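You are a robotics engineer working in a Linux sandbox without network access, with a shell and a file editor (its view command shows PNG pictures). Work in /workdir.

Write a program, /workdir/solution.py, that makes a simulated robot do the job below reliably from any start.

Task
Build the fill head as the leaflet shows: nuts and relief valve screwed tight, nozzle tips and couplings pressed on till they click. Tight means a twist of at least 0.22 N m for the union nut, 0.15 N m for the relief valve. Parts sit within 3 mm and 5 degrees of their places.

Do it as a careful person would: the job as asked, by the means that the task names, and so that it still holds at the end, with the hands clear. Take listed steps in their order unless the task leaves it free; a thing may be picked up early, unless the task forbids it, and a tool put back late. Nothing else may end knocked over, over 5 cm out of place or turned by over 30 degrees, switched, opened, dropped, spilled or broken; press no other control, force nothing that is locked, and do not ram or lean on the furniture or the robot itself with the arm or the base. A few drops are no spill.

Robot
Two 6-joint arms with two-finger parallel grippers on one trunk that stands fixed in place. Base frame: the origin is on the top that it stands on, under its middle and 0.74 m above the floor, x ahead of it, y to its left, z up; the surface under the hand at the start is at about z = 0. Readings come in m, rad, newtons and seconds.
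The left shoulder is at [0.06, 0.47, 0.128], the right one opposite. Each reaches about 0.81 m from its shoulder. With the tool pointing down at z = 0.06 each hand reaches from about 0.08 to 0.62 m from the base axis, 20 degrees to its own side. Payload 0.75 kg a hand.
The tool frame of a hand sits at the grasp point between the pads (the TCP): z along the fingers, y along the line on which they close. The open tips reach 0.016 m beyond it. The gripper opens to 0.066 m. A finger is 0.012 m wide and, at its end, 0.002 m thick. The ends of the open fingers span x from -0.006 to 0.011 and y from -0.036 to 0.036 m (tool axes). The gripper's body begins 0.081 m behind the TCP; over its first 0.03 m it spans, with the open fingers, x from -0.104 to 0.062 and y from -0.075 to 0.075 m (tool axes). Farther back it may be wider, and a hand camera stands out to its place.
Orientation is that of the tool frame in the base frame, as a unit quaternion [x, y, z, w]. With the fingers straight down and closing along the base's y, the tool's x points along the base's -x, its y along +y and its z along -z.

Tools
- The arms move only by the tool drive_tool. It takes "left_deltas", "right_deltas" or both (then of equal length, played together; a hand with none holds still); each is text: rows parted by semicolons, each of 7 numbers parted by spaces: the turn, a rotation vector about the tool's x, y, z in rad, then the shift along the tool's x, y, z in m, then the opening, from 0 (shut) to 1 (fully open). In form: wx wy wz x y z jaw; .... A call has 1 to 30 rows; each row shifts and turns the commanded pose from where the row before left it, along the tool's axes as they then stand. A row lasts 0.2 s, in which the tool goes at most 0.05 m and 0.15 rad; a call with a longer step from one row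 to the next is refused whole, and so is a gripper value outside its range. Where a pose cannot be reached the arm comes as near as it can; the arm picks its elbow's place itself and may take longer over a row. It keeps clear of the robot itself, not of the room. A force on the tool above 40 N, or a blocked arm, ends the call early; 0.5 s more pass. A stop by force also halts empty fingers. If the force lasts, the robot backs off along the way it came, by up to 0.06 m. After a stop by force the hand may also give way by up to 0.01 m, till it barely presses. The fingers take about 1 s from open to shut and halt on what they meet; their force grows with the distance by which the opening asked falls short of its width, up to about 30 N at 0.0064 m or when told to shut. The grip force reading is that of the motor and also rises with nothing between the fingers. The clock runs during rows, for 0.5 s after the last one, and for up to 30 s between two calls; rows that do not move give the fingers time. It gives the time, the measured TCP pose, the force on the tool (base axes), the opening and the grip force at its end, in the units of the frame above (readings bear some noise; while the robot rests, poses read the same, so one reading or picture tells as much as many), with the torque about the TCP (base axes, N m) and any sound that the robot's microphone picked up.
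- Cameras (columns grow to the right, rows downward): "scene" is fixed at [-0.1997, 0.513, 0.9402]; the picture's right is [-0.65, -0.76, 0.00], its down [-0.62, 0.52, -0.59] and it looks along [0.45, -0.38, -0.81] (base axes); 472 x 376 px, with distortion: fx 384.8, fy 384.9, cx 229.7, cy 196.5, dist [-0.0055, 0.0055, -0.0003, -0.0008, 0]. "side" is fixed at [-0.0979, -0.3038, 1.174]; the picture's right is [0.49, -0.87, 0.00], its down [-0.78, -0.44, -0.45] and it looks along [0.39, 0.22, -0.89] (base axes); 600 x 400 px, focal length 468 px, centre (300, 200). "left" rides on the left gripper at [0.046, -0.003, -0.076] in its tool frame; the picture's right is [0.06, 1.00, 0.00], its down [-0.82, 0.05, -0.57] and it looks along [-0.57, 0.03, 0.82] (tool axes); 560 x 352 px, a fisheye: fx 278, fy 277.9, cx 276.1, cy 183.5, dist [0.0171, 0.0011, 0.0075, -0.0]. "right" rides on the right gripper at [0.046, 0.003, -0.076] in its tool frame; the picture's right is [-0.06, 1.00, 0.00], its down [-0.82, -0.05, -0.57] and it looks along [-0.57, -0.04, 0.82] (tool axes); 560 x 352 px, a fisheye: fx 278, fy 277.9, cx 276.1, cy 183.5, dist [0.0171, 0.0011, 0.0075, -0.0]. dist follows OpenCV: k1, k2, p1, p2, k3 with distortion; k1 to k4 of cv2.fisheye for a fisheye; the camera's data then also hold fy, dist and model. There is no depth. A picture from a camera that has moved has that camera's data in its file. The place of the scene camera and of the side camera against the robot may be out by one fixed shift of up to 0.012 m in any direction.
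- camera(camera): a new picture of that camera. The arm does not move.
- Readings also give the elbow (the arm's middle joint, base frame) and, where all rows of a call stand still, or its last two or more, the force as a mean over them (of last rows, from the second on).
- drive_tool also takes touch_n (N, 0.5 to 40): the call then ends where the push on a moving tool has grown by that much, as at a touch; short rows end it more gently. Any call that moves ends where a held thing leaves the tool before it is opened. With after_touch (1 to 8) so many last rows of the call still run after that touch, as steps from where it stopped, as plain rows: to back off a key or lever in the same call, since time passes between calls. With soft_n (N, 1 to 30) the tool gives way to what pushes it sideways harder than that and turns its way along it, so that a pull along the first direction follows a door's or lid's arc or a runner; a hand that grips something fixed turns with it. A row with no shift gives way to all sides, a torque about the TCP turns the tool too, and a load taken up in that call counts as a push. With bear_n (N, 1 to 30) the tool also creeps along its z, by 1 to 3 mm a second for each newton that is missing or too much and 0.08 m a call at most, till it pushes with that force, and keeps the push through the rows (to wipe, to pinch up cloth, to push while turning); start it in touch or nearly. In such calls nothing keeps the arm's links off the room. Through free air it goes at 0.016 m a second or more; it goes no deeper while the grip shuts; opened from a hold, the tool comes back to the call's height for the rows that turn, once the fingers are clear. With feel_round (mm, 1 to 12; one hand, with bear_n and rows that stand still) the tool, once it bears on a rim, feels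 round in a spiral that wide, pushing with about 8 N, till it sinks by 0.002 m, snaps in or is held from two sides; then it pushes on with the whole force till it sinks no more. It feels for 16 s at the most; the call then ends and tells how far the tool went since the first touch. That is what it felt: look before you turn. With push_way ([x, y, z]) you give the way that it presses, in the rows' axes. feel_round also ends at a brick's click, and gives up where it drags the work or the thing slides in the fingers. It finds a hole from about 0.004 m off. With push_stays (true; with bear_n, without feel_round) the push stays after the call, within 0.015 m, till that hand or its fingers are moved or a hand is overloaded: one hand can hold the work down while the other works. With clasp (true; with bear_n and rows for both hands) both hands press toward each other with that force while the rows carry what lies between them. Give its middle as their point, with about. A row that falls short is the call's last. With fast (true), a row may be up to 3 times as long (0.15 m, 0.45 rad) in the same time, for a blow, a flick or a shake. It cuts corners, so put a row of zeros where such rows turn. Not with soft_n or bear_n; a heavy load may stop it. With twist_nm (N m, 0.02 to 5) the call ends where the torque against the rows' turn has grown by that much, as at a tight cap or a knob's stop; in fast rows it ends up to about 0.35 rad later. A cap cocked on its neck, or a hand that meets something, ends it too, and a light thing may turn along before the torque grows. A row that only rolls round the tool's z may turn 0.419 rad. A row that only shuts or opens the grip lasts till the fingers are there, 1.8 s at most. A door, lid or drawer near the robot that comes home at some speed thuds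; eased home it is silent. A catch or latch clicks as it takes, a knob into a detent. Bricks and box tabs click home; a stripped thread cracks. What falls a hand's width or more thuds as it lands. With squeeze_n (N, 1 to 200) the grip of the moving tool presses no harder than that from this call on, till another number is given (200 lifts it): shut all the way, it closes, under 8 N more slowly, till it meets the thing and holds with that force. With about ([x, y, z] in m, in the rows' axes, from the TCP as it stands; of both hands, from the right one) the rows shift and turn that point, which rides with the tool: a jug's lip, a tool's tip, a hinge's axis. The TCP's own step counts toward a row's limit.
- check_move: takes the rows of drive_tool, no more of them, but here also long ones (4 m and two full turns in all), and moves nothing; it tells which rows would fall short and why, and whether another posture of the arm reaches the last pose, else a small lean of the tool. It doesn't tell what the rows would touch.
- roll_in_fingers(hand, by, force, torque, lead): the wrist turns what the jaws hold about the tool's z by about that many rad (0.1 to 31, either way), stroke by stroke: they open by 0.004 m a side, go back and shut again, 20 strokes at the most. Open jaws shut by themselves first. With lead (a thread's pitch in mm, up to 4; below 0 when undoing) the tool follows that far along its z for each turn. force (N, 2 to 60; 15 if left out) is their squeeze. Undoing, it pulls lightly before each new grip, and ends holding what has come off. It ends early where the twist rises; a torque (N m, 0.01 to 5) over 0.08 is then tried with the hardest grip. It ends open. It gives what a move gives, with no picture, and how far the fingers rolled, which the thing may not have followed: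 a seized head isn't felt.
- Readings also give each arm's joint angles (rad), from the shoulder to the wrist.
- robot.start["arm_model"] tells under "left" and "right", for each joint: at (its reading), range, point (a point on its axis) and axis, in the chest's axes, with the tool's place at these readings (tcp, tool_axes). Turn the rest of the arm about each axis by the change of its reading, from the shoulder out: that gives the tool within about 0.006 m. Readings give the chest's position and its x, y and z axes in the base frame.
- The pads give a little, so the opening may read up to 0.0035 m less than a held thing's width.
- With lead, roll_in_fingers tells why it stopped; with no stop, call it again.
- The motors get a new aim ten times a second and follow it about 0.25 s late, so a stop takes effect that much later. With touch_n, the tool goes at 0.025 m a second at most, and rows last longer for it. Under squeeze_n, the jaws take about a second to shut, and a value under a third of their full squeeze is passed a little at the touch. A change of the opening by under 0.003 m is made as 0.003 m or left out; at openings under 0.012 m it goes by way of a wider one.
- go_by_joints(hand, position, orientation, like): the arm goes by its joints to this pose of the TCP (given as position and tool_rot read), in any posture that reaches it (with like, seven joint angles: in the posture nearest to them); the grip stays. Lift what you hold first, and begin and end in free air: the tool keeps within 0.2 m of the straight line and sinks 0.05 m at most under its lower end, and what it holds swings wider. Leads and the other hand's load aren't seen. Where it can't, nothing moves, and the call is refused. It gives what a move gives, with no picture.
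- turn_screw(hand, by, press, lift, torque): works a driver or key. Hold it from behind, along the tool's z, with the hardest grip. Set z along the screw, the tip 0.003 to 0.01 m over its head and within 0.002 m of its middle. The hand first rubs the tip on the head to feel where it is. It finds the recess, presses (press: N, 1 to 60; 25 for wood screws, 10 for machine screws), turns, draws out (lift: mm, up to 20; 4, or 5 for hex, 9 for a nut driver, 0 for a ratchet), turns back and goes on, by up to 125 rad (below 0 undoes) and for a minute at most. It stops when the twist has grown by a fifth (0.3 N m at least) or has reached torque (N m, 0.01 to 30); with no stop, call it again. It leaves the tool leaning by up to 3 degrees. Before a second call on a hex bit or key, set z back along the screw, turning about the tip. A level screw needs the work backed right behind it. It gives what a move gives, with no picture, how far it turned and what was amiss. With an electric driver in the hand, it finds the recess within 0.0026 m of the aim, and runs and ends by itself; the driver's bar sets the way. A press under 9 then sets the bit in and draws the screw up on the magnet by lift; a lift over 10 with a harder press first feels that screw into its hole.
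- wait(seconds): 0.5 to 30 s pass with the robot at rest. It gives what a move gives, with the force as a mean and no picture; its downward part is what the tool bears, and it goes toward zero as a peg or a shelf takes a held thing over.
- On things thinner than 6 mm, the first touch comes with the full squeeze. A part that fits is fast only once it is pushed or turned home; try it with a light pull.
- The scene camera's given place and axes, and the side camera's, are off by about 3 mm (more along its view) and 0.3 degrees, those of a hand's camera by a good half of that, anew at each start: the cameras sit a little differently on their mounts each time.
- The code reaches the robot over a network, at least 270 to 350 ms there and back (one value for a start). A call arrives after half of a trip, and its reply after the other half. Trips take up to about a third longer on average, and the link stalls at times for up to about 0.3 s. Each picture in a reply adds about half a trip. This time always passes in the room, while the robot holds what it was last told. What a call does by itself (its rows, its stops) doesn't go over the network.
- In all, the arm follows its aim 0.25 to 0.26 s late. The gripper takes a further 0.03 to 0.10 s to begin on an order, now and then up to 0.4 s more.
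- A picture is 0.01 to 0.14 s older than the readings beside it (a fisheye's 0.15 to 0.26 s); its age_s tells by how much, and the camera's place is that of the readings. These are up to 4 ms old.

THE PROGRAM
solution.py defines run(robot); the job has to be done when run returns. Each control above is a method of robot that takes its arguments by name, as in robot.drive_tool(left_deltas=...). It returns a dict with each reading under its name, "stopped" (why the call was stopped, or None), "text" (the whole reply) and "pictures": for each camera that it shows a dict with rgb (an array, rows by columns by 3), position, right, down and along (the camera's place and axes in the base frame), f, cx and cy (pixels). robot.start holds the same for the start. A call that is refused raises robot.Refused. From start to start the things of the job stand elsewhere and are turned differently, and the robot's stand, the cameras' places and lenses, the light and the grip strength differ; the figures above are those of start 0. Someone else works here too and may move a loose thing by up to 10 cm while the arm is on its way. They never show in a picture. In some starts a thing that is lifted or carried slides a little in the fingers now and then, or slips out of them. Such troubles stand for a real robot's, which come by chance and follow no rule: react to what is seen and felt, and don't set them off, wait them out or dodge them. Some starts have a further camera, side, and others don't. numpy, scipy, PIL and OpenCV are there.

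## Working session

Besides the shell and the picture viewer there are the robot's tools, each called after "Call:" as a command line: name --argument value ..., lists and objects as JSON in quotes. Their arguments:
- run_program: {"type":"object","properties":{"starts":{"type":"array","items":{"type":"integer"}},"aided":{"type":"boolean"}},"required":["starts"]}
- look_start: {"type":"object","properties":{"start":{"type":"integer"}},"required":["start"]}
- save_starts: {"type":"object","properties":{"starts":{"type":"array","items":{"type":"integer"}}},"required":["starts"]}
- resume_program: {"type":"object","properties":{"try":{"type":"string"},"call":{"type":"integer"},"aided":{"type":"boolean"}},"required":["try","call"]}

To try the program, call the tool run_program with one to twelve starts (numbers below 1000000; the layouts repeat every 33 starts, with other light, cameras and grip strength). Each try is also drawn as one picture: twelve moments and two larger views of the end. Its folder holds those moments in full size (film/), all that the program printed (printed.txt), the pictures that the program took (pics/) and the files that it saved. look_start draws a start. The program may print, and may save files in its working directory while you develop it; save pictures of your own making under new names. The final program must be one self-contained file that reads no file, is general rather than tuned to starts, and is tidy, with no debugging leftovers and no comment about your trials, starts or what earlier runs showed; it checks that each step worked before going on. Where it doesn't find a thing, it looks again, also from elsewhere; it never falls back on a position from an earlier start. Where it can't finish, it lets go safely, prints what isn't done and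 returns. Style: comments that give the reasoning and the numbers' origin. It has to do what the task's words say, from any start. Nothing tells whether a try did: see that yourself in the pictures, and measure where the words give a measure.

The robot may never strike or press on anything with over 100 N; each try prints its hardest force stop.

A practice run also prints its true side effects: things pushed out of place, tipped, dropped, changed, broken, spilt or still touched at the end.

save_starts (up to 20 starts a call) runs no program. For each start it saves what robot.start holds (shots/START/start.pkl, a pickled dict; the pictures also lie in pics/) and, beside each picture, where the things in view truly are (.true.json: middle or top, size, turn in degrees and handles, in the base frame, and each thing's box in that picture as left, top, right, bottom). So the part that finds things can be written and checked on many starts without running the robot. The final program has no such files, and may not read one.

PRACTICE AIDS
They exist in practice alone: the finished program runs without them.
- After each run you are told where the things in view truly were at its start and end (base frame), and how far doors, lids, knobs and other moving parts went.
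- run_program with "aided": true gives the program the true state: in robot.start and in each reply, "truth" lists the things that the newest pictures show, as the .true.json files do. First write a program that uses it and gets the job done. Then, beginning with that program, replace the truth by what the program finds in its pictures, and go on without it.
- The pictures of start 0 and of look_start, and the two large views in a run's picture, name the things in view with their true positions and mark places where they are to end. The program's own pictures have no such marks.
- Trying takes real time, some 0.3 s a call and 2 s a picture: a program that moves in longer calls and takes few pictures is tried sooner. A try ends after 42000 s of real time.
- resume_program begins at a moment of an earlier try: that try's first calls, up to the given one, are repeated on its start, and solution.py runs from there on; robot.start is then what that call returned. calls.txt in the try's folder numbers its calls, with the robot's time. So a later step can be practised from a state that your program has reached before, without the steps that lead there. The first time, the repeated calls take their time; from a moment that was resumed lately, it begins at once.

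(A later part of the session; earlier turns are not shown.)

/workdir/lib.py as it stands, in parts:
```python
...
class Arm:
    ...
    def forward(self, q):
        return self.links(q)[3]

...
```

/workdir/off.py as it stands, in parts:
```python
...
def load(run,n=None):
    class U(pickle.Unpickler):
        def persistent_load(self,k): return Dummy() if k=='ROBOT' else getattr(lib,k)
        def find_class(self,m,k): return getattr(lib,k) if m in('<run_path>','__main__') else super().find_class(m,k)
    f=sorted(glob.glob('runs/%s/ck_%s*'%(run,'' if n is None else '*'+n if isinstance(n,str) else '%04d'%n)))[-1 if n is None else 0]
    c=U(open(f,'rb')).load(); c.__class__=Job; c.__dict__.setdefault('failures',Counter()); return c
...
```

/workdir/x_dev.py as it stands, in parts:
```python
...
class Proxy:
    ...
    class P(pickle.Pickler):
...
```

```bash
cd /workdir; cat src/65_fitting.py src/70_job.py x_dev.py build.sh off.py ev.sh tt.sh
```

```text
# --------------------------------------------------------------------------
# Screwing and pressing.
# --------------------------------------------------------------------------

# Spins about a seat: a stroke goes from first to last, and at entry the hand comes and goes.
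Swing = namedtuple("Swing", "arm grip first last entry opening")


class Fitter(Hands):
    def turned(self, seat, grip, spin, height):
        """The tool's pose with this grip on a seat's part, at this spin and this height over the seat."""
        return self.seat_pose(seat, height) @ frame(rot_z(spin)) @ invert(grip)

    def swing(self, seat):
        """The longest clockwise stroke that a hand can make round a seat.

        The palm would meet a tube's top, so a nut is gripped aslant, and the next tubes end the stroke.
        """
        kind, space, swings = seat.kind, Space(self.bodies([seat.part])), []
        opening, spins = kind.girth + 8 * MM, np.radians(np.arange(0, 720, 3))
        for arm, lean in product(self.arms, [0] if kind is VALVE else np.radians([-52, -45, -37, -30, 45, 52])):
            # Straight over a part and on the tool's own axis, the roll joint alone turns it.
            grip = shifted(grip_for(kind, Style(lean))[0], -PAD * X * (lean == 0))

            def clear(spin, height):
                q = arm.joints_for(self.turned(seat, grip, spin, height), False)
                return q is not None and space.gap(arm, q, opening) > 3.5 * MM

            free = np.tile([clear(spin, 0) and clear(spin, seat.rest) for spin in spins[:len(spins) // 2]], 2)
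            labels, count = label(free)
            for run in (spins[labels == k + 1] for k in range(count)):
                inside_out = sorted(run, key=lambda spin: abs(spin - run.mean()))
                entry = next((spin for spin in inside_out
                              if all(clear(spin, h) for h in np.linspace(0, seat.entry + 10 * MM, 5))), None)
                if entry is not None:
                    swings.append(Swing(arm, grip, run[-1], run[0], entry, opening))
        if not swings:
            raise Trouble("no hand can turn the " + seat.name)
        return max(swings, key=lambda swing: swing.first - swing.last)

    def stroke(self, seat, swing, end, height, shut, row=0.13, **options):
        """Swing the hand round the seat to this spin, gripping or open, by this angle a row. Gives the angle."""
        arm, middle = swing.arm, (swing.first + swing.last) / 2

        def spin():
            return middle + wrap(heading((arm.tool(arm.aim) @ swing.grip)[:3, 0]) - middle)

        start = spin()
        path = [arm.joints_for(self.turned(seat, swing.grip, each, height))
                for each in np.linspace(start, end, 2 + int(abs(end - start) / row))[1:]]
        arm.jaw = 0 if shut else swing.opening / FULL_OPENING
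        arm.follow([q for q in path if q is not None], free=not shut, squeeze_n=FULL_SQUEEZE, **options)
        return start - spin()

    def screw(self, seat):
        """Turn the part stroke by stroke until it is down on its seat and resists with its twist and more."""
        swing = self.swing(seat)
        arm, height = swing.arm, seat.rest
        self.open_to(arm, swing.opening)
        self.go_to(arm, self.turned(seat, swing.grip, swing.entry, seat.entry + 10 * MM))
        for level in (height + 15 * MM, height):
            self.sight_manifold(arm)
            self.glide(arm, self.turned(seat, swing.grip, swing.entry, level))
        turned, seen_at, stops = 0, -np.inf, 0
        try:
            # Both threads take three turns and a bit; five leave room for slipping.
            while stops < 2:
                self.stroke(seat, swing, swing.first, height, False)
                if turned - seen_at > 2 or stops:
                    height, seen_at = np.clip(self.gauge(arm, seat), 0, seat.rest), turned
                if turned > 5 * 2 * np.pi:
                    raise Trouble("the " + seat.name + " doesn't get tight")
                # After a stop at speed the hand swings back and may loosen the part, so the last stroke creeps.
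                angle = self.stroke(seat, swing, swing.last, height - 1 * MM, True, 0.025 if stops else 0.13,
                                    twist_nm=seat.twist + 0.12)
                # A tight part stops that stroke at once: the pads and the wrist give by about 0.2 rad.
                turned, resisted = turned + angle, "torque" in (arm.reply["stopped"] or "")
                stops = resisted * (1 + stops * (angle < 0.4))
        finally:
            self.stroke(seat, swing, swing.entry, height, False)
        self.gauge(arm, seat)
        self.back_out(arm)

    def push(self, arm, home, point):
        """Press down with a point of the tool, harder and harder, till the part clicks home (True).

        home is the tool's pose with the part seated. The joints are sent ahead by what they will
        give, so the push stays straight; it ends at the robot's own stop of 40 N.
        """
        for force in range(6, 43, 3):
            height = -arm.miss(home, point)[2]
            q = arm.joints_for(shifted(home, (height - 1 * MM) * Z))
            if arm.clicked or q is None or height < -3 * MM:
                break
            give = arm.yielding(q, point)
            arm.aim, arm.direction = q, np.where(abs(give) > 3e-5, np.sign(give), arm.direction)
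            if not arm.follow([q], free=False, load=force * give):
                break
        self.glide(arm, shifted(home, -arm.miss(home, point)[2] * Z), free=False)
        return arm.clicked

    def best_hold(self, seat, cost):
        station = self.seat_station(seat, Space(self.bodies([seat.part])))
        holds = [hold for how in product(self.arms, STYLES) if (hold := station.hold(*how))]
        if not holds:
            raise Trouble("no hand can get at the " + seat.name)
        return min(holds, key=cost), station

    def press(self, seat):
        """Press a part home with the fingertips on its shoulder, where they can't slide off it."""
        hold, _ = self.best_hold(seat, lambda hold: hold.cost + 10 * abs(hold.style.lean))
        arm, tips = hold.arm, PAD + 6 * MM * Z
        home = shifted(hold.tool, self.seat_pose(seat, seat.kind.shoulder)[:3, 3] - apply(hold.tool, tips))
        self.open_to(arm, 12 * MM)
        self.go_to(arm, shifted(home, 40 * MM * Z))
        near = shifted(home, (seat.rest + seat.kind.length - seat.kind.shoulder + 3 * MM) * Z)
        for _ in range(2):
            self.sight_manifold(arm)
            self.glide(arm, near)
        arm.home_in(near, tips)
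        self.glide(arm, shifted(home, seat.rest * Z), step=7 * MM, free=False)
        arm.clicked = False
        clicked = self.push(arm, home, tips)
        self.back_out(arm)
        if clicked:
            seat.part.pose = self.seat_pose(seat)
        elif not self.inspect(seat):
            raise Trouble("the " + seat.name + " has come off")

    def inspect(self, seat):
        """Whether a look from close by shows a part on this seat."""
        hold, station = self.best_hold(seat, lambda hold: hold.cost)
        seat.part = seat.part or Part(seat.kind, self.seat_pose(seat, seat.rest), "fitted")
        self.open_to(hold.arm, hold.opening)
        self.go_to(hold.arm, shifted(hold.tool, (station.rise + 15 * MM) * Z))
        self.sight_manifold(hold.arm)
        self.glide(hold.arm, shifted(hold.tool, 10 * MM * Z))
        try:
            self.gauge(hold.arm, seat)
        except Trouble:
            seat.part.state, seat.part = "lost", None
        self.back_out(hold.arm)
        if seat.part and seat.part not in self.parts:
            self.parts.append(seat.part)
        return seat.part is not None
# --------------------------------------------------------------------------
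# The job.
# --------------------------------------------------------------------------

class Job(Fitter):
    ATTEMPTS = 8

    def get_ready(self):
        for arm in self.arms:
            arm.synchronise()
        self.park(self.arms[1])
        for arm in self.arms:
            self.calibrate(arm)
            self.park(arm)
        self.survey()

    def bring(self, seat):
        """Bring a part to the seat, planning anew wherever it has been set down on the way."""
        for _ in range(6):
            part, (_, start, take, goal, give) = self.next_leg(seat)
            try:
                self.take(part, take, start.rise)
                if goal.seat is seat:
                    return self.fit(give, goal)
                self.put_down(give, goal)
            except Trouble:
                self.failures[part.shape, take.arm, take.style] += 1
                raise
        raise Trouble("the " + seat.kind.name + " gets no nearer to its seat")

    def fit(self, hold, station):
        arm, seat = hold.arm, station.seat
        arm.clicked = False
        self.insert(hold, station)
        seat.done = seat.pressed and self.push(arm, self.over(hold, 0), arm.grip[:3, 3])
        seat.part = self.let_go(hold, "fitted")
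        if seat.pressed:
            seat.part.pose = self.seat_pose(seat, seat.rest * (not seat.done))
        else:
            self.gauge(arm, seat)
        self.back_out(arm)

    def step(self, seat):
        if not seat.part:
            self.bring(seat)
        if seat.twist:
            self.screw(seat)
        elif seat.pressed and not seat.done:
            self.press(seat)
        # Heights are gauged to about 0.5 mm, and the task allows 3 mm.
        if self.seat_height(seat) > 2 * MM:
            raise Trouble("the " + seat.name + " is stuck above its seat")
        seat.part.pose, seat.done = self.seat_pose(seat), True

    def clear_hands(self):
        """Get both hands out of the work and empty, setting down what they hold."""
        for arm in self.arms:
            self.back_out(arm)
            if arm.held:
                style = arm.style if arm.style.share else Style(np.arctan2(arm.grip[0, 2], -arm.grip[2, 2]))
                stops = self.stops(arm.held, Space(self.bodies([arm.held])), [*arm.held.shape.rests, 0])
                stop = next((stop for stop in stops if stop.hold(arm, style)), None)
                if not stop:
                    raise Trouble("no place to set the " + arm.held.shape.name + " down")
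                self.put_down(stop.hold(arm, style), stop)

    def recover(self, seat):
        """Find out how things stand after a step has gone wrong."""
        self.clear_hands()
        self.parts = [part for part in self.parts if part.state != "lost"]
        if not (seat.begun and (seat.part or seat.kind in self.missing()) and self.inspect(seat)):
            seat.begun = False
            self.survey()

    def assemble(self):
        for seat in self.seats:
            for attempt in range(self.ATTEMPTS):
                try:
                    if attempt:
                        self.recover(seat)
                    self.step(seat)
                    break
                except Trouble as trouble:
                    print(f"{seat.name}: {trouble}")
            else:
                return

    def finish(self):
        for _ in range(3):
            try:
                self.clear_hands()
                for arm in self.arms:
                    self.park(arm)
                return
            except Trouble as trouble:
                print(trouble)


def run(robot):
    job = Job(robot)
    try:
        job.get_ready()
        job.assemble()
    except (Trouble, robot.Refused) as trouble:
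        print(trouble)
    job.finish()
    left = [seat.name for seat in job.seats if not seat.done]
    print("Not done: " + ", ".join(left) if left else "The fill head is complete.")
import pickle, time, os, glob, traceback
np.set_printoptions(linewidth=200, suppress=True, precision=1)
LOG, MOVES, TR = [], [], open('trace.txt', 'w', buffering=1)
def tr(*a): print(*a, file=TR)
def keep(view, arm, tag, **more):
    LOG.append(dict(tag=tag, side=arm.side, file=os.path.abspath('views/%04d.png' % len(LOG)), pose=view.pose, mount=view.mount,
                    width=arm.width, focal=view.focal, centre=view.centre, bend=view.bend, q=arm.q, n=arm.robot.n, tint=getattr(arm, 'table_tint', None),
                    kind=arm.held and arm.held.shape.name, grip=getattr(arm, 'grip', None), fits=[], **more))
    os.makedirs('views', exist_ok=True); cv2.imwrite(LOG[-1]['file'], view.rgb.astype(np.uint8))
    view.entry = LOG[-1]; view.index = len(LOG) - 1
class Proxy:
    def __init__(self, robot, n=0): self.r, self.n, self.start, self.Refused = robot, n, robot.start, robot.Refused
    def __getattr__(self, name):
        f = getattr(self.r, name)
        def call(**k):
            self.n += 1
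            return f(**k)
        return call
def checkpoint(cell, tag):
    cell.ck = 1
    names = {id(v): k for k, v in globals().items() if isinstance(v, (type, Turned, Box, Hull)) or type(v).__name__ == 'Kind'}
    class P(pickle.Pickler):
        def persistent_id(self, o): return 'ROBOT' if isinstance(o, Proxy) else names.get(id(o))
    with open('ck_%04d_%s.pkl' % (cell.robot.n, tag.replace(' ', '_')), 'wb') as f: P(f).dump(cell)
    tr('=== checkpoint', cell.robot.n, tag)
def restore(robot, run, n):
    robot.n = n
    class U(pickle.Unpickler):
        def persistent_load(self, k): return robot if k == 'ROBOT' else globals()[k]
    c = U(open(glob.glob('/workdir/runs/%s/ck_%04d_*' % (run, n))[0], 'rb')).load()
    c.__class__ = globals().get('Job', Fitter)
    if not hasattr(c, 'seats'): c.seats = leaflet_steps()
    for s, new in zip(c.seats, leaflet_steps()): s.__dict__.update({k: v for k, v in new.__dict__.items() if k not in ('part', 'done', 'begun') or k not in s.__dict__})
    for a in c.arms:
        a.jaw_sent = a.jaw
        for k, v in dict(thrust=0, above=None, opening=FULL_OPENING, clicked=False, grip=None, style=Style(0)).items(): a.__dict__.setdefault(k, v)
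    c.failures = Counter()
    for k, v in dict(failures=Counter(), rng=np.random.default_rng(0)).items(): c.__dict__.setdefault(k, v)
    for p in c.parts: p.state = p.state.replace('racked', 'loose')
    for s in c.seats: s.done = s.done or bool(s.part and 'ck' not in c.__dict__)
    return c
def dump(cell):
    pickle.dump(dict(log=LOG, manifold=cell.manifold, moves=MOVES), open('log.pkl', 'wb'))
def extra(r):
    return ' '.join(l for l in r['text'].split('\n') if not l.startswith(('t:', 'left_', 'right_', 'chest', 'left joints', 'right joints')))[:700]
_send = Arm.send
def _logged_send(self, commands, **k):
    q0, c0 = self.q, self.command; ok = None
    try: ok = _send(self, commands, **k)
    finally: _log_move(self, q0, c0, ok)
    return ok
def _log_move(self, q0, c0, ok):
    t = self.tool()[:3, 3]
    MOVES.append(dict(side=self.side, q0=q0, c0=c0, q=self.q, c=self.command, aim=self.aim, d=self.direction, n=self.robot.n, w=self.width, ok=ok))
    tr('  %d %.0fs %s' % (self.robot.n, self.reply['t'], self.side[0]), np.round(t * 1e3).astype(int), 'off', (t - self.tool(self.aim)[:3, 3]) * 1e3, 'w%.1f g%.0f F' % (self.width * 1e3, self.reply[self.side + '_grip_force']), np.round(self.reply.get(self.side + '_mean force', self.reply[self.side + '_force'])).astype(int), 'Mz %.2f' % self.reply[self.side + '_moment'][2], extra(self.reply))
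Arm.send = _logged_send
_look = Arm.look
def _logged_look(self):
    v = _look(self); keep(v, self, ''); return v
Arm.look = _logged_look
_fit = Fit.__init__
def _logged_fit(self, view, *a, **k):
    _fit(self, view, *a, **k)
    import sys; who = sys._getframe(1).f_code.co_qualname.replace('.<locals>.<genexpr>', '').split('.')[-1]
    if hasattr(view, 'entry'):
        view.entry['fits'].append((who, getattr(self, 'samples', None), self.guess, self.pose))
        if Fit.quiet is not None: return Fit.quiet.append(self)
        d = view.pose[:3, :3] @ (self.pose - self.guess)[:3]
        tr('    v%d %s n%d sh%.2f q%.2f' % (view.index, who, self.matched, self.share, self.quality), 'd', d[:, 3] * 1e3, 'ax', np.degrees(d[:, 2]))
Fit.__init__ = _logged_fit
_held = Hands.sight_held
def _logged_held(self, arm, view, *a):
    g = arm.grip.copy(); Fit.quiet = []; _held(self, arm, view, *a); f = Fit.quiet; Fit.quiet = None
    pad = apply(invert(g), PAD)
    tr('    v%d held n%d q%.2f/%.2f' % (view.index, f[0].matched, f[0].quality, f[1].quality), *(['pad', (apply(arm.grip, pad) - PAD) * 1e3, 'lean %.1f' % np.degrees(to_twist(arm.grip @ invert(g))[1])] if (g != arm.grip).any() else []), 'SLID' * int(f[1].quality > f[0].quality + 0.15))
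Hands.sight_held = _logged_held; Fit.quiet = None

_gauge = Hands.gauge
def _logged_gauge(self, arm, seat, *a):
    h = _gauge(self, arm, seat, *a); p = seat.part.pose
    tr('GAUGE', seat.name, (p - self.seat_pose(seat))[:3, 3] * 1e3, 'ax', np.degrees(p[:2, 2])); return h
Hands.gauge = _logged_gauge

def lean_of(h): return '%d' % round(np.degrees(h.style.lean)) + ('/%d/%.1f' % (np.degrees(h.style.skew), h.style.share) if h.style.share else '')
def wrap_method(cls, name, before=None, after=None):
    f = getattr(cls, name)
    def g(self, *a, **k):
        if before: before(self, *a, **k)
        r = f(self, *a, **k)
        if after: after(self, r, *a, **k)
        return r
    setattr(cls, name, g)
import resource
def stamp(c): return '%d %.0fs cpu %.0f mem %d' % (c.robot.n, max(a.reply['t'] for a in c.arms), time.process_time(), resource.getrusage(resource.RUSAGE_SELF).ru_maxrss / 1024)
def show_stock(c, r, views):
    tr('STOCK', stamp(c), 'views %d..%d' % (views[0].index, views[-1].index), 'missing', [k.name for k in c.missing()], 'rack', len(c.rack), 'leaflet', len(c.leaflet))
    for p in c.parts:
        if p.state != 'fitted': tr('   part', p.shape.name, np.round(p.middle() * 1e3), 'tilt %.0f shade %.2f' % (np.degrees(np.arccos(p.pose[2, 2].clip(-1, 1))), p.shade))
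def show_way(c, way, part, seat):
    tr('WAY', seat.name, np.round(part.middle() * 1e3), 'NONE' if not way else ' > '.join('%s%s(%.1f+%.1f)' % (l.take.arm.side[0], lean_of(l.take), l.take.cost, l.give.cost) for l in way))
def show_swing(c, s, seat): tr('SWING', s.arm.side, 'lean %.0f' % np.degrees(np.arctan2(s.grip[0, 2], -s.grip[2, 2])), np.degrees([s.first, s.last, s.entry]))
def step_done(c, r, seat):
    tr('DONE', seat.name, stamp(c)); checkpoint(c, seat.name); dump(c)
wrap_method(Job, 'take_stock', after=show_stock)
wrap_method(Job, 'way', after=show_way)
wrap_method(Job, 'clearing', after=lambda c, r, p: tr('WAY clearing', r[1] and (r[0].shape.name, r[1].take.arm.side, lean_of(r[1].take), '%.1f' % r[1].take.cost, np.round(r[1].goal.pose[:2, 3] * 1e3))))
wrap_method(Job, 'swing', after=show_swing)
wrap_method(Job, 'step', after=step_done)
wrap_method(Job, 'get_ready', after=lambda c, r: (checkpoint(c, 'survey'), dump(c)))
wrap_method(Job, 'recover', before=lambda c, seat: checkpoint(c, 'trouble'))
wrap_method(Job, 'push', after=lambda c, r, *a: tr('PUSH clicked', r))
wrap_method(Job, 'inspect', after=lambda c, r, *a: tr('INSPECT', r))
wrap_method(Job, 'sink', after=lambda c, r, hold, h, *a: tr('SINK', hold.arm.held.shape.name, r, '%.1f of %.1f F%.0f' % (c.height(hold) * 1e3, h * 1e3, hold.arm.thrust)))
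JOBS = []
wrap_method(Job, '__init__', after=lambda c, r, robot: JOBS.append(c))
_trouble = Trouble.__init__
def _logged_trouble(self, text):
    import sys; f = sys._getframe(1); names = []
    while f and len(names) < 9:
        if f.f_code.co_name not in ('g', '_logged_send', '_logged_gauge'): names.append(f.f_code.co_name)
        f = f.f_back
    _trouble(self, text); tr('TROUBLE', text, '<', ' '.join(names[:5]))
Trouble.__init__ = _logged_trouble
_run = run
def run(robot):
    try: _run(Proxy(robot))
    finally: dump(JOBS[0])
def resumed(robot, run, n, seats=None, recover=False):
    job = restore(Proxy(robot), run, n); everything = job.seats
    try:
        todo = [job.seats[i] for i in seats] if seats else [s for s in job.seats if not s.done]
        for seat in todo:
            for attempt in range(4):
                try:
                    if attempt or recover: job.recover(seat); recover = False
                    job.step(seat); break
                except Trouble as e: print(seat.name, e)
            else: break
        job.finish()
    finally: dump(job)
#!/bin/bash
# usage: build.sh [experiment.py]  -> solution.py (src + experiment) and lib.py (src only)
cd /workdir
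python - "$@" <<'PY'
import glob,sys
t="\n\n".join(open(f).read().strip("\n")+"\n" for f in sorted(glob.glob("src/*.py")))
open("lib.py","w").write(t)
for f in sys.argv[1:]: t+="\n\n"+open(f).read()
open("solution.py","w").write(t)
PY
python -m py_compile solution.py
# offline: restore a checkpoint without a robot
from dv import *
import lib,glob
class Dummy: n=0
def load(run,n=None):
    class U(pickle.Unpickler):
        def persistent_load(self,k): return Dummy() if k=='ROBOT' else getattr(lib,k)
        def find_class(self,m,k): return getattr(lib,k) if m in('<run_path>','__main__') else super().find_class(m,k)
    f=sorted(glob.glob('runs/%s/ck_%s*'%(run,'' if n is None else '*'+n if isinstance(n,str) else '%04d'%n)))[-1 if n is None else 0]
    c=U(open(f,'rb')).load(); c.__class__=Job; c.__dict__.setdefault('failures',Counter()); return c
def views(run): return pickle.load(open('runs/%s/log.pkl'%run,'rb'))['log']
def lean_of(h): return '%d' % round(np.degrees(h.style.lean)) + ('/%d/%.1f' % (np.degrees(h.style.skew), h.style.share) if h.style.share else '')
def sh(c,st):
    t=time.time(); o=[]
    for arm in c.arms:
        o.append(arm.side[0]+': '+' '.join('%s(%.1f,az%d)'%(lean_of(h),h.cost,np.degrees(heading(h.tool[:3,2]+1e-3*-h.tool[:3,0]))) for l in sorted(STYLES) if (h:=st.hold(arm,l))))
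    print('   ',*o,'%.1fs'%(time.time()-t))
def ws(way): return 'NONE' if not way else ' > '.join('%s%s(%.1f+%.1f)%s'%(l.take.arm.side[0],lean_of(l.take),l.take.cost,l.give.cost,'' if l is way[-1] else '@'+(l.goal.seat.name[-1] if l.goal.seat else '%.2f,%.2f'%tuple(l.goal.pose[:2,3]))) for l in way)
def dry(c,show=lambda w:True):
    for seat in c.seats:
        if seat.done: continue
        t=time.time(); cand=c.candidates(seat); note=''
        if not cand: print('  ',seat.name,'no candidate'); continue
        for k in range(3):
            p,w=next(((p,w) for p in cand if (w:=c.way(p,seat))),(cand[0],None))
            if w: break
            try: b,leg=c.next_leg(seat)
            except Trouble: break
            note+=' CLEAR %s %s %s;'%(b.shape.name,np.round(b.middle()*1e3),ws([leg])); b.pose=leg.goal.pose
        if not w or note or show(w): print('  ',seat.name,note,np.round(p.middle()*1e3),ws(w),'%.1fs'%(time.time()-t))
        p.pose,p.state,seat.part=c.seat_pose(seat),'fitted',p
#!/bin/bash
# ev.sh RUN [pattern]: events only
grep -E "^(${2:-TROUBLE|DONE|STOCK|WAY|SWING|PUSH|INSPECT|GAUGE})" /workdir/runs/$1/trace.txt | sed -E 's/ +/ /g; s/\[ /[/g' | cut -c1-${W:-150}
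#!/bin/bash
# tt.sh RUN [from-call] [to-call]: compact trace
awk -v a=${2:-0} -v b=${3:-99999} '/^  [0-9]/{n=$1} n>=a && n<=b' /workdir/runs/$1/trace.txt | sed -E 's/ +/ /g; s/\[ /[/g; s/ Mz [-0-9.]+//; s/sight_manifold/M/; s/stops so far: [0-9]+, the hardest at [0-9]+ N//' | cut -c1-${W:-150}
```

```bash
cd /workdir; cat > t20.py <<'E'
from off import *
import sys
np.set_printoptions(linewidth=200, suppress=True, precision=2)
for run in sys.argv[1:]:
    L=pickle.load(open('runs/%s/log.pkl'%run,'rb')); c=load(run)
    for side in ('left','right'):
        arm=[a for a in c.arms if a.side==side][0]
        M=[m for m in L['moves'] if m['side']==side]; D=[]
        for v in L['log']:
            if v['side']!=side: continue
            prev=[m for m in M if m['n']<v['n']]
            if not prev: continue
            m=prev[-1]
            D.append(np.r_[(v['q']-m['q'])*1e3,(arm.forward(v['q'])-arm.forward(m['q']))[:3,3]*1e3])
        D=np.array(D); print(run,side,len(D),'mean',D.mean(0),'\n   sd',D.std(0),'\n  p95',np.percentile(abs(D),95,axis=0))
E
python t20.py 039_start7 039_start4 039_start8; cat x_e.py; ls runs; tail -40 runs/041*/trace.txt | cut -c1-200
```

```text
039_start7 left 143 mean [ 0.25  0.33 -0.22  0.09  0.65  0.44  0.03  0.15 -0.04] 
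   sd [0.81 1.09 1.79 1.9  2.35 2.08 0.25 0.29 0.24] 
  p95 [1.53 2.24 3.69 3.6  5.03 4.68 0.47 0.6  0.42]
039_start7 right 152 mean [-0.97  1.33 -1.4   1.11 -0.99 -1.33  0.68  0.31 -0.15] 
   sd [2.2  3.   5.03 1.94 3.15 2.96 0.51 0.58 0.33] 
  p95 [4.21 5.88 9.94 3.99 6.09 6.22 1.52 1.18 0.7 ]
039_start4 left 148 mean [-0.35  0.23 -0.18 -0.18 -0.69  0.09  0.08 -0.28  0.03] 
   sd [1.   1.44 1.96 2.06 2.07 2.23 0.18 0.18 0.25] 
  p95 [2.09 2.62 3.7  3.43 3.93 3.88 0.38 0.58 0.55]
039_start4 right 131 mean [-0.61 -2.71  3.48 -0.35 -0.28 -0.96 -0.24 -0.94  0.24] 
   sd [2.04 2.26 3.78 1.86 2.06 2.72 0.73 0.62 0.25] 
  p95 [4.14 5.77 8.56 4.29 3.85 6.36 1.14 1.83 0.65]
039_start8 left 263 mean [ 0.08 -1.14  2.23  0.38 -2.01  0.36 -0.11  0.14 -0.22] 
   sd [1.62 1.85 2.42 2.24 2.92 2.13 0.26 0.27 0.24] 
  p95 [3.29 4.05 6.47 4.44 7.09 4.21 0.53 0.56 0.58]
039_start8 right 196 mean [ 2.02 -0.79  0.38 -0.45 -0.34  2.63 -0.37  0.66  0.09] 
   sd [1.9  2.34 3.14 1.46 1.77 2.35 0.5  0.5  0.2 ] 
  p95 [5.68 4.53 5.7  2.67 3.67 6.88 1.07 1.35 0.43]
def run(robot):
    job = restore(Proxy(robot), '039_start7', 1166); seat = job.seats[17]
    try:
        for _ in range(3):
            part, (_, start, take, goal, give) = job.next_leg(seat)
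            job.take(part, take, start.rise)
            if goal.seat is seat: break
            job.put_down(give, goal)
        arm = give.arm; job.go_to(arm, job.over(give, goal.rise))
        def where(tag): tr('AT', tag, (arm.tool() @ arm.grip - job.seat_pose(seat))[:3, 3] * 1e3, int(arm.thrust))
        def snap(tag): where(tag); job.sight_held(arm, job.sight_manifold(arm)); where('  seen')
        for aside in ([0, 0, 0], [-0.8, -2.4, 0], [-0.8, -2.4, 0]):
            aside = np.array(aside) * MM
            job.hover(give, seat.entry + 4 * MM, aside); snap('hover')
            for h in (15, 12, 9, 6, 3):
                job.glide(arm, shifted(job.over(give, h * MM), aside), step=7 * MM, free=False); snap('aim %d' % h)
                if arm.thrust > 17: break
            job.glide(arm, shifted(arm.tool(), 1 * MM * Z), free=False); snap('relaxed')
            if job.height(give) < 10 * MM: break
        job.let_go(give, 'fitted'); job.sight_manifold(arm)
    finally: dump(job)
003_start0
004_start0
004_start4
005_start0
005_start33
005_start66
006_start0
007_start0
008_start0
008_start1
008_start2
008_start3
009_start0
009_start1
009_start2
009_start3
010_start0
011_start0
012_start0
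013_start0
014_start0
015_start0
016_start0
017_start0
018_start0
019_start0
020_start0
021_start0
022_start0
023_start0
024_start0
025_start0
026_start0
027_start0
028_start0
029_start0
030_start0
031_start0
032_start0
033_start0
034_start0
035_start0
036_start0
037_start0
038_start1
038_start2
038_start3
038_start4
039_start3
039_start4
039_start5
039_start6
039_start7
039_start8
040_start7
041_start7
  1222 2655s r [276 -45  88] off [1.5 1.9 1.5] w23.4 g33 F [-1  0  3] Mz -0.02 
  1223 2657s r [276 -47  87] off [1.6 0.8 0.2] w23.4 g33 F [1 3 4] Mz -0.02 
  1224 2658s r [275 -46  86] off [ 0.5  1.7 -0.6] w23.4 g33 F [2 2 4] Mz -0.01 
  1225 2660s r [275 -47  86] off [ 0.3  0.6 -1.3] w23.4 g33 F [1 2 3] Mz -0.02 
AT hover [ 0.2  0.6 18.2] 3
    v13 sight_manifold n47 sh0.98 q0.89 d [-0.3  0.1 -0.1] ax [ 0.  0. -0.]
    v13 held n96 q0.62/0.63 
AT   seen [ 2.   1.  17.9] 3
  1227 2662s r [275 -49  82] off [ 0.2 -1.1 -0.6] w23.4 g33 F [1 4 7] Mz 0.03 
AT aim 15 [ 0.1 -1.2 14.4] 6
    v14 sight_manifold n37 sh0.93 q0.87 d [-0.   0.1 -0. ] ax [ 0.  0. -0.]
    v14 held n94 q0.60/0.61 
AT   seen [ 1.5 -0.5 13.9] 6
  1229 2665s r [274 -49  80] off [-0.3 -1.3  0.3] w23.4 g33 F [1 4 6] Mz 0.02 
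AT aim 12 [-0.5 -1.3 12.3] 5
    v15 sight_manifold n36 sh0.92 q0.86 d [0.1 0.1 0. ] ax [ 0.  0. -0.]
    v15 held n98 q0.63/0.63 
AT   seen [ 1.  -0.7 12.2] 5
  1231 2667s r [274 -49  79] off [-0.4 -1.4  2.3] w23.4 g33 F [0 3 8] Mz -0.05 
AT aim 9 [-0.5 -1.3 11.3] 8
    v16 sight_manifold n38 sh1.00 q0.91 d [-0.3  0.1  0.1] ax [ 0.  0. -0.]
    v16 held n99 q0.62/0.63 
AT   seen [ 1.  -0.7 11.1] 8
  1233 2669s r [274 -49  77] off [-0.3 -1.6  3.8] w23.4 g33 F [-1  2 10] Mz -0.01 
AT aim 6 [-0.3 -1.5  9.7] 9
    v17 sight_manifold n36 sh0.97 q0.90 d [ 0.1  0.  -0.1] ax [-0.  0. -0.]
    v17 held n96 q0.61/0.62 
AT   seen [ 1.  -0.6  9.4] 9
  1235 2671s r [274 -49  75] off [-0.2 -1.6  4.4] w23.4 g33 F [ 0 -1 10] Mz -0.03 
AT aim 3 [-0.3 -1.5  7.4] 10
    v18 sight_manifold n34 sh1.00 q0.91 d [-0.2  0.2 -0. ] ax [ 0. -0. -0.]
    v18 held n98 q0.61/0.63 
AT   seen [ 1.  -0.6  7.1] 10
  1237 2674s r [274 -49  74] off [-1.2 -1.1 -1.3] w23.4 g33 F [ 2  5 -9] Mz -0.02 
AT relaxed [-0.3 -1.7  6.8] -9
    v19 sight_manifold n33 sh0.97 q0.90 d [ 0.2 -0.1 -0. ] ax [-0.  0. -0.]
    v19 held n100 q0.60/0.62 
AT   seen [ 1.  -0.8  6.8] -9
  1239 2676s r [275 -49  77] off [-0.8 -0.7  1.2] w34.3 g0 F [ 1  3 -5] Mz -0.03 
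    v20 sight_manifold n30 sh0.94 q0.89 d [-0.1 -0.   0.2] ax [ 0.  0. -0.]
```

```bash
cd /workdir; cat start0/pics/000_right.json; echo; cat > t21.py <<'E'
from off import *
import sys
np.set_printoptions(linewidth=200, suppress=True, precision=2)
for run in sys.argv[1:]:
    L=pickle.load(open('runs/%s/log.pkl'%run,'rb')); c=load(run)
    for side in ('left','right'):
        arm=[a for a in c.arms if a.side==side][0]
        M=[m for m in L['moves'] if m['side']==side]; A=[];b=[];A2=[];b2=[]
        for v in L['log']:
            if v['side']!=side: continue
            prev=[m for m in M if m['n']<v['n']]
            if not prev: continue
            T=arm.forward(prev[-1]['q']); P=arm.forward(v['q'])@arm.given_mount
            A.append(np.c_[np.eye(3),T[:3,:3]]); b.append(P[:3,3]-T[:3,3])
            # rotation: P = exp(w) T M exp(u)
            G=T@arm.given_mount; A2.append(np.c_[np.eye(3),G[:3,:3]]); b2.append(Rotation.from_matrix(P[:3,:3]@G[:3,:3].T).as_rotvec())
        for nm,A_,b_ in (('pos',A,b),('rot',A2,b2)):
            A_=np.vstack(A_); b_=np.hstack(b_); x=np.linalg.lstsq(A_,b_,rcond=None)[0]
            print(run,side,nm,'base',x[:3]*1e3,'tool',x[3:]*1e3,'res',(b_-A_@x).reshape(-1,3).std(0)*1e3)
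E
python t21.py 039_start7 039_start4 039_start8
```

```text
{"position": [0.3502, -0.4676, 0.2809], "right": [0.0625, 0.9981, -0.0016], "down": [0.8225, -0.0506, 0.5665], "along": [0.5652, -0.0367, -0.8241], "f": 278.0, "cx": 276.1, "cy": 183.5, "fy": 277.9, "dist": [0.0171, 0.0011, 0.0075, -0.0], "model": "fisheye", "age_s": 0.256}
039_start7 left pos base [ 0.12  0.14 -0.04] tool [ 46.42  -2.81 -76.16] res [0.17 0.19 0.24]
039_start7 left rot base [ 1.21  0.54 -1.06] tool [-1.75 -0.25 -1.16] res [0.84 0.88 1.  ]
039_start7 right pos base [0.62 0.38 0.06] tool [ 46.43   2.77 -76.05] res [0.17 0.21 0.25]
039_start7 right rot base [ 1.27  0.5  -1.31] tool [-1.37  0.12 -1.68] res [0.93 0.88 0.98]
039_start4 left pos base [ 0.09 -0.2   0.04] tool [ 46.46  -2.76 -76.09] res [0.19 0.2  0.25]
039_start4 left rot base [-0.89 -0.07  1.  ] tool [-0.6   0.63  1.97] res [0.93 0.87 1.26]
039_start4 right pos base [ 0.01 -0.78  0.05] tool [ 46.42   2.77 -76.04] res [0.2  0.21 0.25]
039_start4 right rot base [-0.81 -0.22  1.45] tool [-0.48  0.29  1.3 ] res [0.92 1.08 1.07]
039_start8 left pos base [-0.22  0.12  0.02] tool [ 46.43  -2.79 -76.14] res [0.18 0.22 0.23]
039_start8 left rot base [ 0.03 -1.33  1.97] tool [ 1.68 -3.05  0.51] res [1.   0.99 1.3 ]
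039_start8 right pos base [-0.44  0.64 -0.06] tool [ 46.43   2.78 -76.16] res [0.21 0.21 0.19]
039_start8 right rot base [-0.05 -1.04  2.57] tool [ 0.63 -2.61  2.11] res [0.91 0.92 1.35]
```

```bash
cd /workdir
./ev.sh 039_start8 "TROUBLE|DONE|STOCK|WAY|SINK|GAUGE|INSPECT" | tail -40; ./tt.sh 039_start8 740 830 | head -120
```

```text
GAUGE union nut 2 [-0.2 -0.4 4.3] ax [-0.3 -0.1]
GAUGE union nut 2 [-0.1 -0.2 3.6] ax [-0.2 -0.2]
GAUGE union nut 2 [-0.1 -0.4 2.8] ax [-0.3 -0.2]
GAUGE union nut 2 [-0. -0.3 2.2] ax [-0.3 -0.1]
GAUGE union nut 2 [-0.1 -0.4 1.4] ax [-0.3 -0. ]
GAUGE union nut 2 [-0.1 -0.4 0.7] ax [-0.2 -0.1]
GAUGE union nut 2 [0.1 -0.2 0.6] ax [-0.4 -0.1]
GAUGE union nut 2 [-0. -0.4 0.4] ax [-0.5 -0.1]
DONE union nut 2 794 1844s cpu 66 mem 276
WAY union nut 1 [54. 225. 9.] NONE
WAY clearing None
TROUBLE there is no union nut that a hand can bring < next_leg bring step assemble run
STOCK 868 2021s cpu 84 mem 279 views 207..242 missing [] rack 1 leaflet 2
WAY union nut 1 [54. 225. 10.] NONE
WAY clearing None
TROUBLE there is no union nut that a hand can bring < next_leg bring step assemble run
STOCK 942 2202s cpu 102 mem 279 views 243..278 missing [] rack 1 leaflet 2
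WAY union nut 1 [54. 225. 10.] NONE
WAY clearing None
TROUBLE there is no union nut that a hand can bring < next_leg bring step assemble run
STOCK 1016 2384s cpu 120 mem 327 views 279..314 missing [] rack 1 leaflet 2
WAY union nut 1 [54. 225. 10.] NONE
WAY clearing None
TROUBLE there is no union nut that a hand can bring < next_leg bring step assemble run
STOCK 1090 2566s cpu 139 mem 426 views 315..350 missing [] rack 1 leaflet 2
WAY union nut 1 [54. 225. 10.] NONE
WAY clearing None
TROUBLE there is no union nut that a hand can bring < next_leg bring step assemble run
STOCK 1164 2748s cpu 158 mem 426 views 351..386 missing [] rack 1 leaflet 2
WAY union nut 1 [54. 225. 10.] NONE
WAY clearing None
TROUBLE there is no union nut that a hand can bring < next_leg bring step assemble run
STOCK 1238 2930s cpu 176 mem 426 views 387..422 missing [] rack 1 leaflet 2
WAY union nut 1 [54. 225. 11.] NONE
WAY clearing None
TROUBLE there is no union nut that a hand can bring < next_leg bring step assemble run
STOCK 1312 3112s cpu 195 mem 432 views 423..458 missing [] rack 1 leaflet 2
WAY union nut 1 [54. 225. 10.] NONE
WAY clearing None
TROUBLE there is no union nut that a hand can bring < next_leg bring step assemble run
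 741 1705s l [331 54 74] off [-0.4 0. 0.9] w33.1 g32 F [-16 14 0] 
 742 1708s l [330 56 74] off [-0.8 -0.4 -0. ] w42.1 g0 F [13 -10 -2] 
 743 1711s l [330 54 74] off [-0.9 0. 0.8] w32.8 g32 F [-18 17 0] 
 744 1714s l [331 57 74] off [0.9 0.4 -0.3] w41.7 g0 F [12 -10 -2] 
 745 1717s l [332 54 73] off [0.9 -0.2 0.6] w32.4 g32 F [-15 15 0] 
 746 1720s l [331 56 74] off [0.2 -1. 0.4] w42.5 g0 F [11 -10 -2] 
 747 1724s l [331 54 74] off [-0.4 -0.1 0.9] w32.4 g32 F [-17 17 0] 
 748 1726s l [331 57 74] off [0.3 0. 0.2] w42.5 g0 F [11 -10 -2] 
 v200 M n122 sh0.77 q0.66 d [-0.4 0.1 0.1] ax [0.1 -0. -0. ]
 v200 gauge n43 sh0.86 q0.82 d [-0.1 -0.2 -0.7] ax [-0.2 -0.2 -0. ]
GAUGE union nut 2 [-0.1 -0.2 3.6] ax [-0.2 -0.2]
 750 1730s l [331 54 74] off [0.2 -0.4 1.8] w32.8 g32 F [-15 14 -1] 
 751 1733s l [330 57 73] off [-0.5 0.5 0.2] w41.7 g0 F [11 -10 -2] 
 752 1736s l [331 54 73] off [-0.3 0.1 1.2] w32.8 g32 F [-16 15 0] 
 753 1739s l [330 57 74] off [-0. 0.3 0.6] w41.7 g0 F [11 -10 -2] 
 754 1742s l [331 54 73] off [-0. -0.2 1.2] w33.1 g32 F [-13 12 -1] 
 755 1745s l [330 56 73] off [-0.9 -0.8 -0.6] w42.1 g0 F [13 -9 -2] 
 756 1748s l [330 54 73] off [-1.1 -0.1 0.4] w33.1 g31 F [-18 18 0] 
 757 1751s l [330 55 72] off [-0.4 -1.3 -0.8] w42.1 g0 F [11 -9 -3] 
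 v201 M n122 sh0.79 q0.66 d [0.2 0. -0.3] ax [-0. -0. -0.]
 v201 gauge n43 sh0.86 q0.79 d [-0.1 -0.4 -0.8] ax [-0.3 -0.2 -0. ]
GAUGE union nut 2 [-0.1 -0.4 2.8] ax [-0.3 -0.2]
 759 1754s l [330 54 72] off [-0.8 -0.2 1.1] w33.1 g32 F [-14 12 -1] 
 760 1757s l [330 58 74] off [-0.4 1.1 1.5] w42.1 g0 F [12 -10 -2] 
 761 1760s l [331 54 74] off [0.1 -0.1 2.3] w33.1 g32 F [-15 15 0] 
 762 1763s l [331 57 72] off [0.6 0.7 0. ] w42.1 g0 F [12 -10 -2] 
 763 1766s l [332 54 71] off [0.7 -0.1 0.1] w33.1 g32 F [-15 15 0] 
 764 1769s l [330 57 71] off [-0.1 0.1 -0.9] w42.1 g0 F [12 -11 -2] 
 765 1772s l [331 54 71] off [-0.3 0.1 -0.5] w33.1 g32 F [-13 12 1] 
 766 1774s l [330 57 72] off [-0.7 0.2 -0.5] w42.1 g0 F [11 -9 -2] 
 v202 M n122 sh0.78 q0.69 d [-0.1 0.1 0.2] ax [0. 0. -0.]
 v202 gauge n43 sh0.86 q0.78 d [-0. -0.3 -0.6] ax [-0.3 -0.1 -0. ]
GAUGE union nut 2 [-0. -0.3 2.2] ax [-0.3 -0.1]
 768 1778s l [330 54 72] off [-0.7 -0.2 1. ] w32.8 g32 F [-15 15 -1] 
 769 1781s l [330 56 72] off [-0.7 -0.5 0. ] w41.7 g0 F [12 -10 -2] 
 770 1784s l [330 54 72] off [-0.8 -0. 0.8] w32.4 g32 F [-18 17 0] 
 771 1787s l [331 56 72] off [0.2 -0.7 0.4] w42.5 g0 F [12 -10 -2] 
 772 1790s l [331 54 72] off [-0.2 -0.1 1. ] w32.8 g31 F [-15 13 0] 
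 773 1793s l [331 56 72] off [0.5 -0.1 0.7] w42.5 g0 F [12 -10 -2] 
 774 1796s l [332 54 72] off [0.4 -0.1 1.3] w32.8 g32 F [-14 12 0] 
 775 1799s l [330 56 72] off [-0.1 -0.4 0.3] w41.7 g0 F [12 -9 -2] 
 v203 M n116 sh0.75 q0.65 d [0.2 -0.1 -0.1] ax [-0. 0. -0.]
 v203 gauge n43 sh0.86 q0.80 d [-0.1 -0.4 -0.8] ax [-0.3 -0. -0. ]
GAUGE union nut 2 [-0.1 -0.4 1.4] ax [-0.3 -0. ]
 777 1803s l [330 54 72] off [-0.6 -0.1 1.9] w32.8 g32 F [-17 16 1] 
 778 1805s l [330 57 72] off [-0. 0.4 0.7] w41.7 g0 F [11 -10 -3] 
 779 1809s l [331 54 71] off [0. -0.1 1.4] w33.1 g32 F [-16 14 0] 
 780 1811s l [331 57 70] off [0.4 0.5 -1.3] w42.1 g0 F [12 -10 -3] 
 781 1815s l [331 54 70] off [0.4 -0.1 -0.4] w33.1 g32 F [-9 11 1] 
 782 1817s l [330 56 70] off [-0.1 -0.3 -0.8] w42.1 g0 F [11 -10 -2] 
 783 1820s l [331 54 70] off [-0.4 -0.1 -0.3] w33.1 g32 F [-17 17 0] 
 784 1823s l [330 55 70] off [-0. -1.4 -0.4] w42.1 g0 F [12 -10 -2] 
 v204 M n110 sh0.74 q0.66 d [-0.1 0. 0.2] ax [0. 0. -0.]
 v204 gauge n42 sh0.84 q0.77 d [-0.1 -0.4 -0.7] ax [-0.2 -0.1 -0. ]
GAUGE union nut 2 [-0.1 -0.4 0.7] ax [-0.2 -0.1]
 786 1827s l [331 54 70] off [0. -0.3 1.2] w33.1 g32 F [-15 12 -1] 
 787 1830s l [330 57 70] off [-0.6 0. -0.1] w42.1 g0 F [11 -11 -2] 
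 788 1832s l [335 55 70] off [0. 0. 0.] w32.4 g32 F [15 -12 6] stopped in row 6 (left hand): the torque grew by the amount asked; the commanded pose i
 789 1834s l [332 56 70] off [1.5 -0.1 -0.5] w42.5 g0 F [12 -10 -2] 
 v205 M n111 sh0.74 q0.65 d [0. 0. -0.3] ax [0. -0. -0.]
 v205 gauge n44 sh0.88 q0.80 d [0.1 -0.2 -0.1] ax [-0.4 -0.1 -0. ]
GAUGE union nut 2 [0.1 -0.2 0.6] ax [-0.4 -0.1]
 791 1837s l [332 57 70] off [0. 0. 0.] w33.1 g32 F [11 -6 6] stopped in row 4 (left hand): the torque grew by the amount asked; the commanded pose is
 792 1839s l [331 55 70] off [0.5 -0.4 -0.2] w42.1 g0 F [-12 12 0] 
 v206 M n126 sh0.81 q0.73 d [-0.2 0. 0.3] ax [0.1 -0. -0. ]
 v206 gauge n43 sh0.88 q0.82 d [-0. -0.4 -0.2] ax [-0.5 -0.1 -0. ]
GAUGE union nut 2 [-0. -0.4 0.4] ax [-0.5 -0.1]
 794 1844s l [330 55 191] off [-1.6 0.1 0.1] w42.1 g0 F [-15 13 -4] 
DONE union nut 2 794 1844s cpu 66 mem 276
=== checkpoint 794 union nut 2
WAY union nut 1 [54. 225. 9.] NONE
WAY clearing None
TROUBLE there is no union nut that a hand can bring < next_leg bring step assemble run
=== checkpoint 794 trouble
 795 1857s l [240 201 232] off [0. 0.6 1.9] w65.9 g0 F [5 -7 4] 
 v207 M n242 sh0.90 q0.81 d [0.7 -0.1 0.2] ax [-0.2 -0. -0. ]
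 797 1862s l [240 200 229] off [-0.1 0. -1.5] w65.9 g0 F [-5 7 -6] 
 v208 M n229 sh0.78 q0.65 d [-0.2 0. 0. ] ax [-0. -0. -0.]
 799 1867s l [241 199 229] off [1.4 -0.9 -0.7] w65.9 g0 F [4 -7 4] 
 v209 M n99 sh0.91 q0.83 d [0.9 -0.2 -0. ] ax [-0.1 0. -0. ]
 801 1870s l [380 161 229] off [0.2 1.4 -1.1] w65.9 g0 F [-10 7 -6] 
 v210 M n82 sh0.85 q0.79 d [0.4 -0.6 0.2] ax [-0. 0.1 -0. ]
 803 1875s l [379 160 231] off [-0.8 -0.2 0.9] w65.9 g0 F [-10 12 -7] 
 v211 M n130 sh0.96 q0.87 d [0.2 0.1 0.5] ax [-0.1 0. -0. ]
 805 1881s l [379 159 230] off [-0.7 -0.7 0.1] w65.9 g0 F [8 -7 3] 
 v212 M n179 sh0.92 q0.76 d [0.5 -0.4 0.2] ax [-0.1 0.1 -0. ]
 807 1884s l [418 362 229] off [-2.2 1.6 -1.5] w65.9 g0 F [10 -5 3] 
 v213 M n258 sh0.91 q0.78 d [0.9 -0.2 0.3] ax [-0.2 0. -0. ]
 809 1889s l [421 358 233] off [1.4 -1.5 2.9] w65.9 g0 F [-10 3 -6] 
 v214 M n98 sh0.88 q0.75 d [0.3 -0.8 0.3] ax [-0.1 0.1 -0. ]
 811 1894s l [421 360 230] off [0.9 0.1 0.2] w65.9 g0 F [10 -3 4] 
 v215 M n0 sh0.00 q0.00 d [0. 0. 0.] ax [0. 0. 0.]
 813 1897s l [411 558 227] off [1.2 -2. -3.3] w65.9 g0 F [10 3 3] 
 v216 M n0 sh0.00 q0.00 d [0. 0. 0.] ax [0. 0. 0.]
 815 1902s l [410 561 232] off [-0.4 1.3 2. ] w65.9 g0 F [-10 -2 -6] 
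 v217 M n0 sh0.00 q0.00 d [0. 0. 0.] ax [0. 0. 0.]
 817 1907s l [410 561 230] off [-0.2 0.9 -0.2] w65.9 g0 F [11 3 4] 
 v218 M n34 sh0.68 q0.60 d [-4.8 -0.2 0.7] ax [0.5 0. -0. ]
 819 1909s l [279 623 231] off [-0.8 3.5 0.9] w65.9 g0 F [7 3 2] 
 v219 M n0 sh0.00 q0.00 d [0. 0. 0.] ax [0. 0. 0.]
 821 1914s l [279 618 229] off [-0.6 -1.6 -1.4] w65.9 g0 F [-6 -5 -6] 
 v220 M n0 sh0.00 q0.00 d [0. 0. 0.] ax [0. 0. 0.]
 823 1919s l [280 619 231] off [-0.4 -0.6 0.8] w65.9 g0 F [6 6 5] 
 v221 M n0 sh0.00 q0.00 d [0. 0. 0.] ax [0. 0. 0.]
 825 1922s l [277 400 228] off [-3.1 -0.4 -2. ] w65.9 g0 F [7 0 4] 
 v222 M n0 sh0.00 q0.00 d [0. 0. 0.] ax [0. 0. 0.]
 827 1927s l [282 399 232] off [1.7 -1. 1.9] w65.9 g0 F [-6 2 -6] 
 v223 M n0 sh0.00 q0.00 d [0. 0. 0.] ax [0. 0. 0.]
 829 1932s l [282 400 231] off [1.7 -0.5 1. ] w65.9 g0 F [6 -3 5] 
 v224 M n0 sh0.00 q0.00 d [0. 0. 0.] ax [0. 0. 0.]
```

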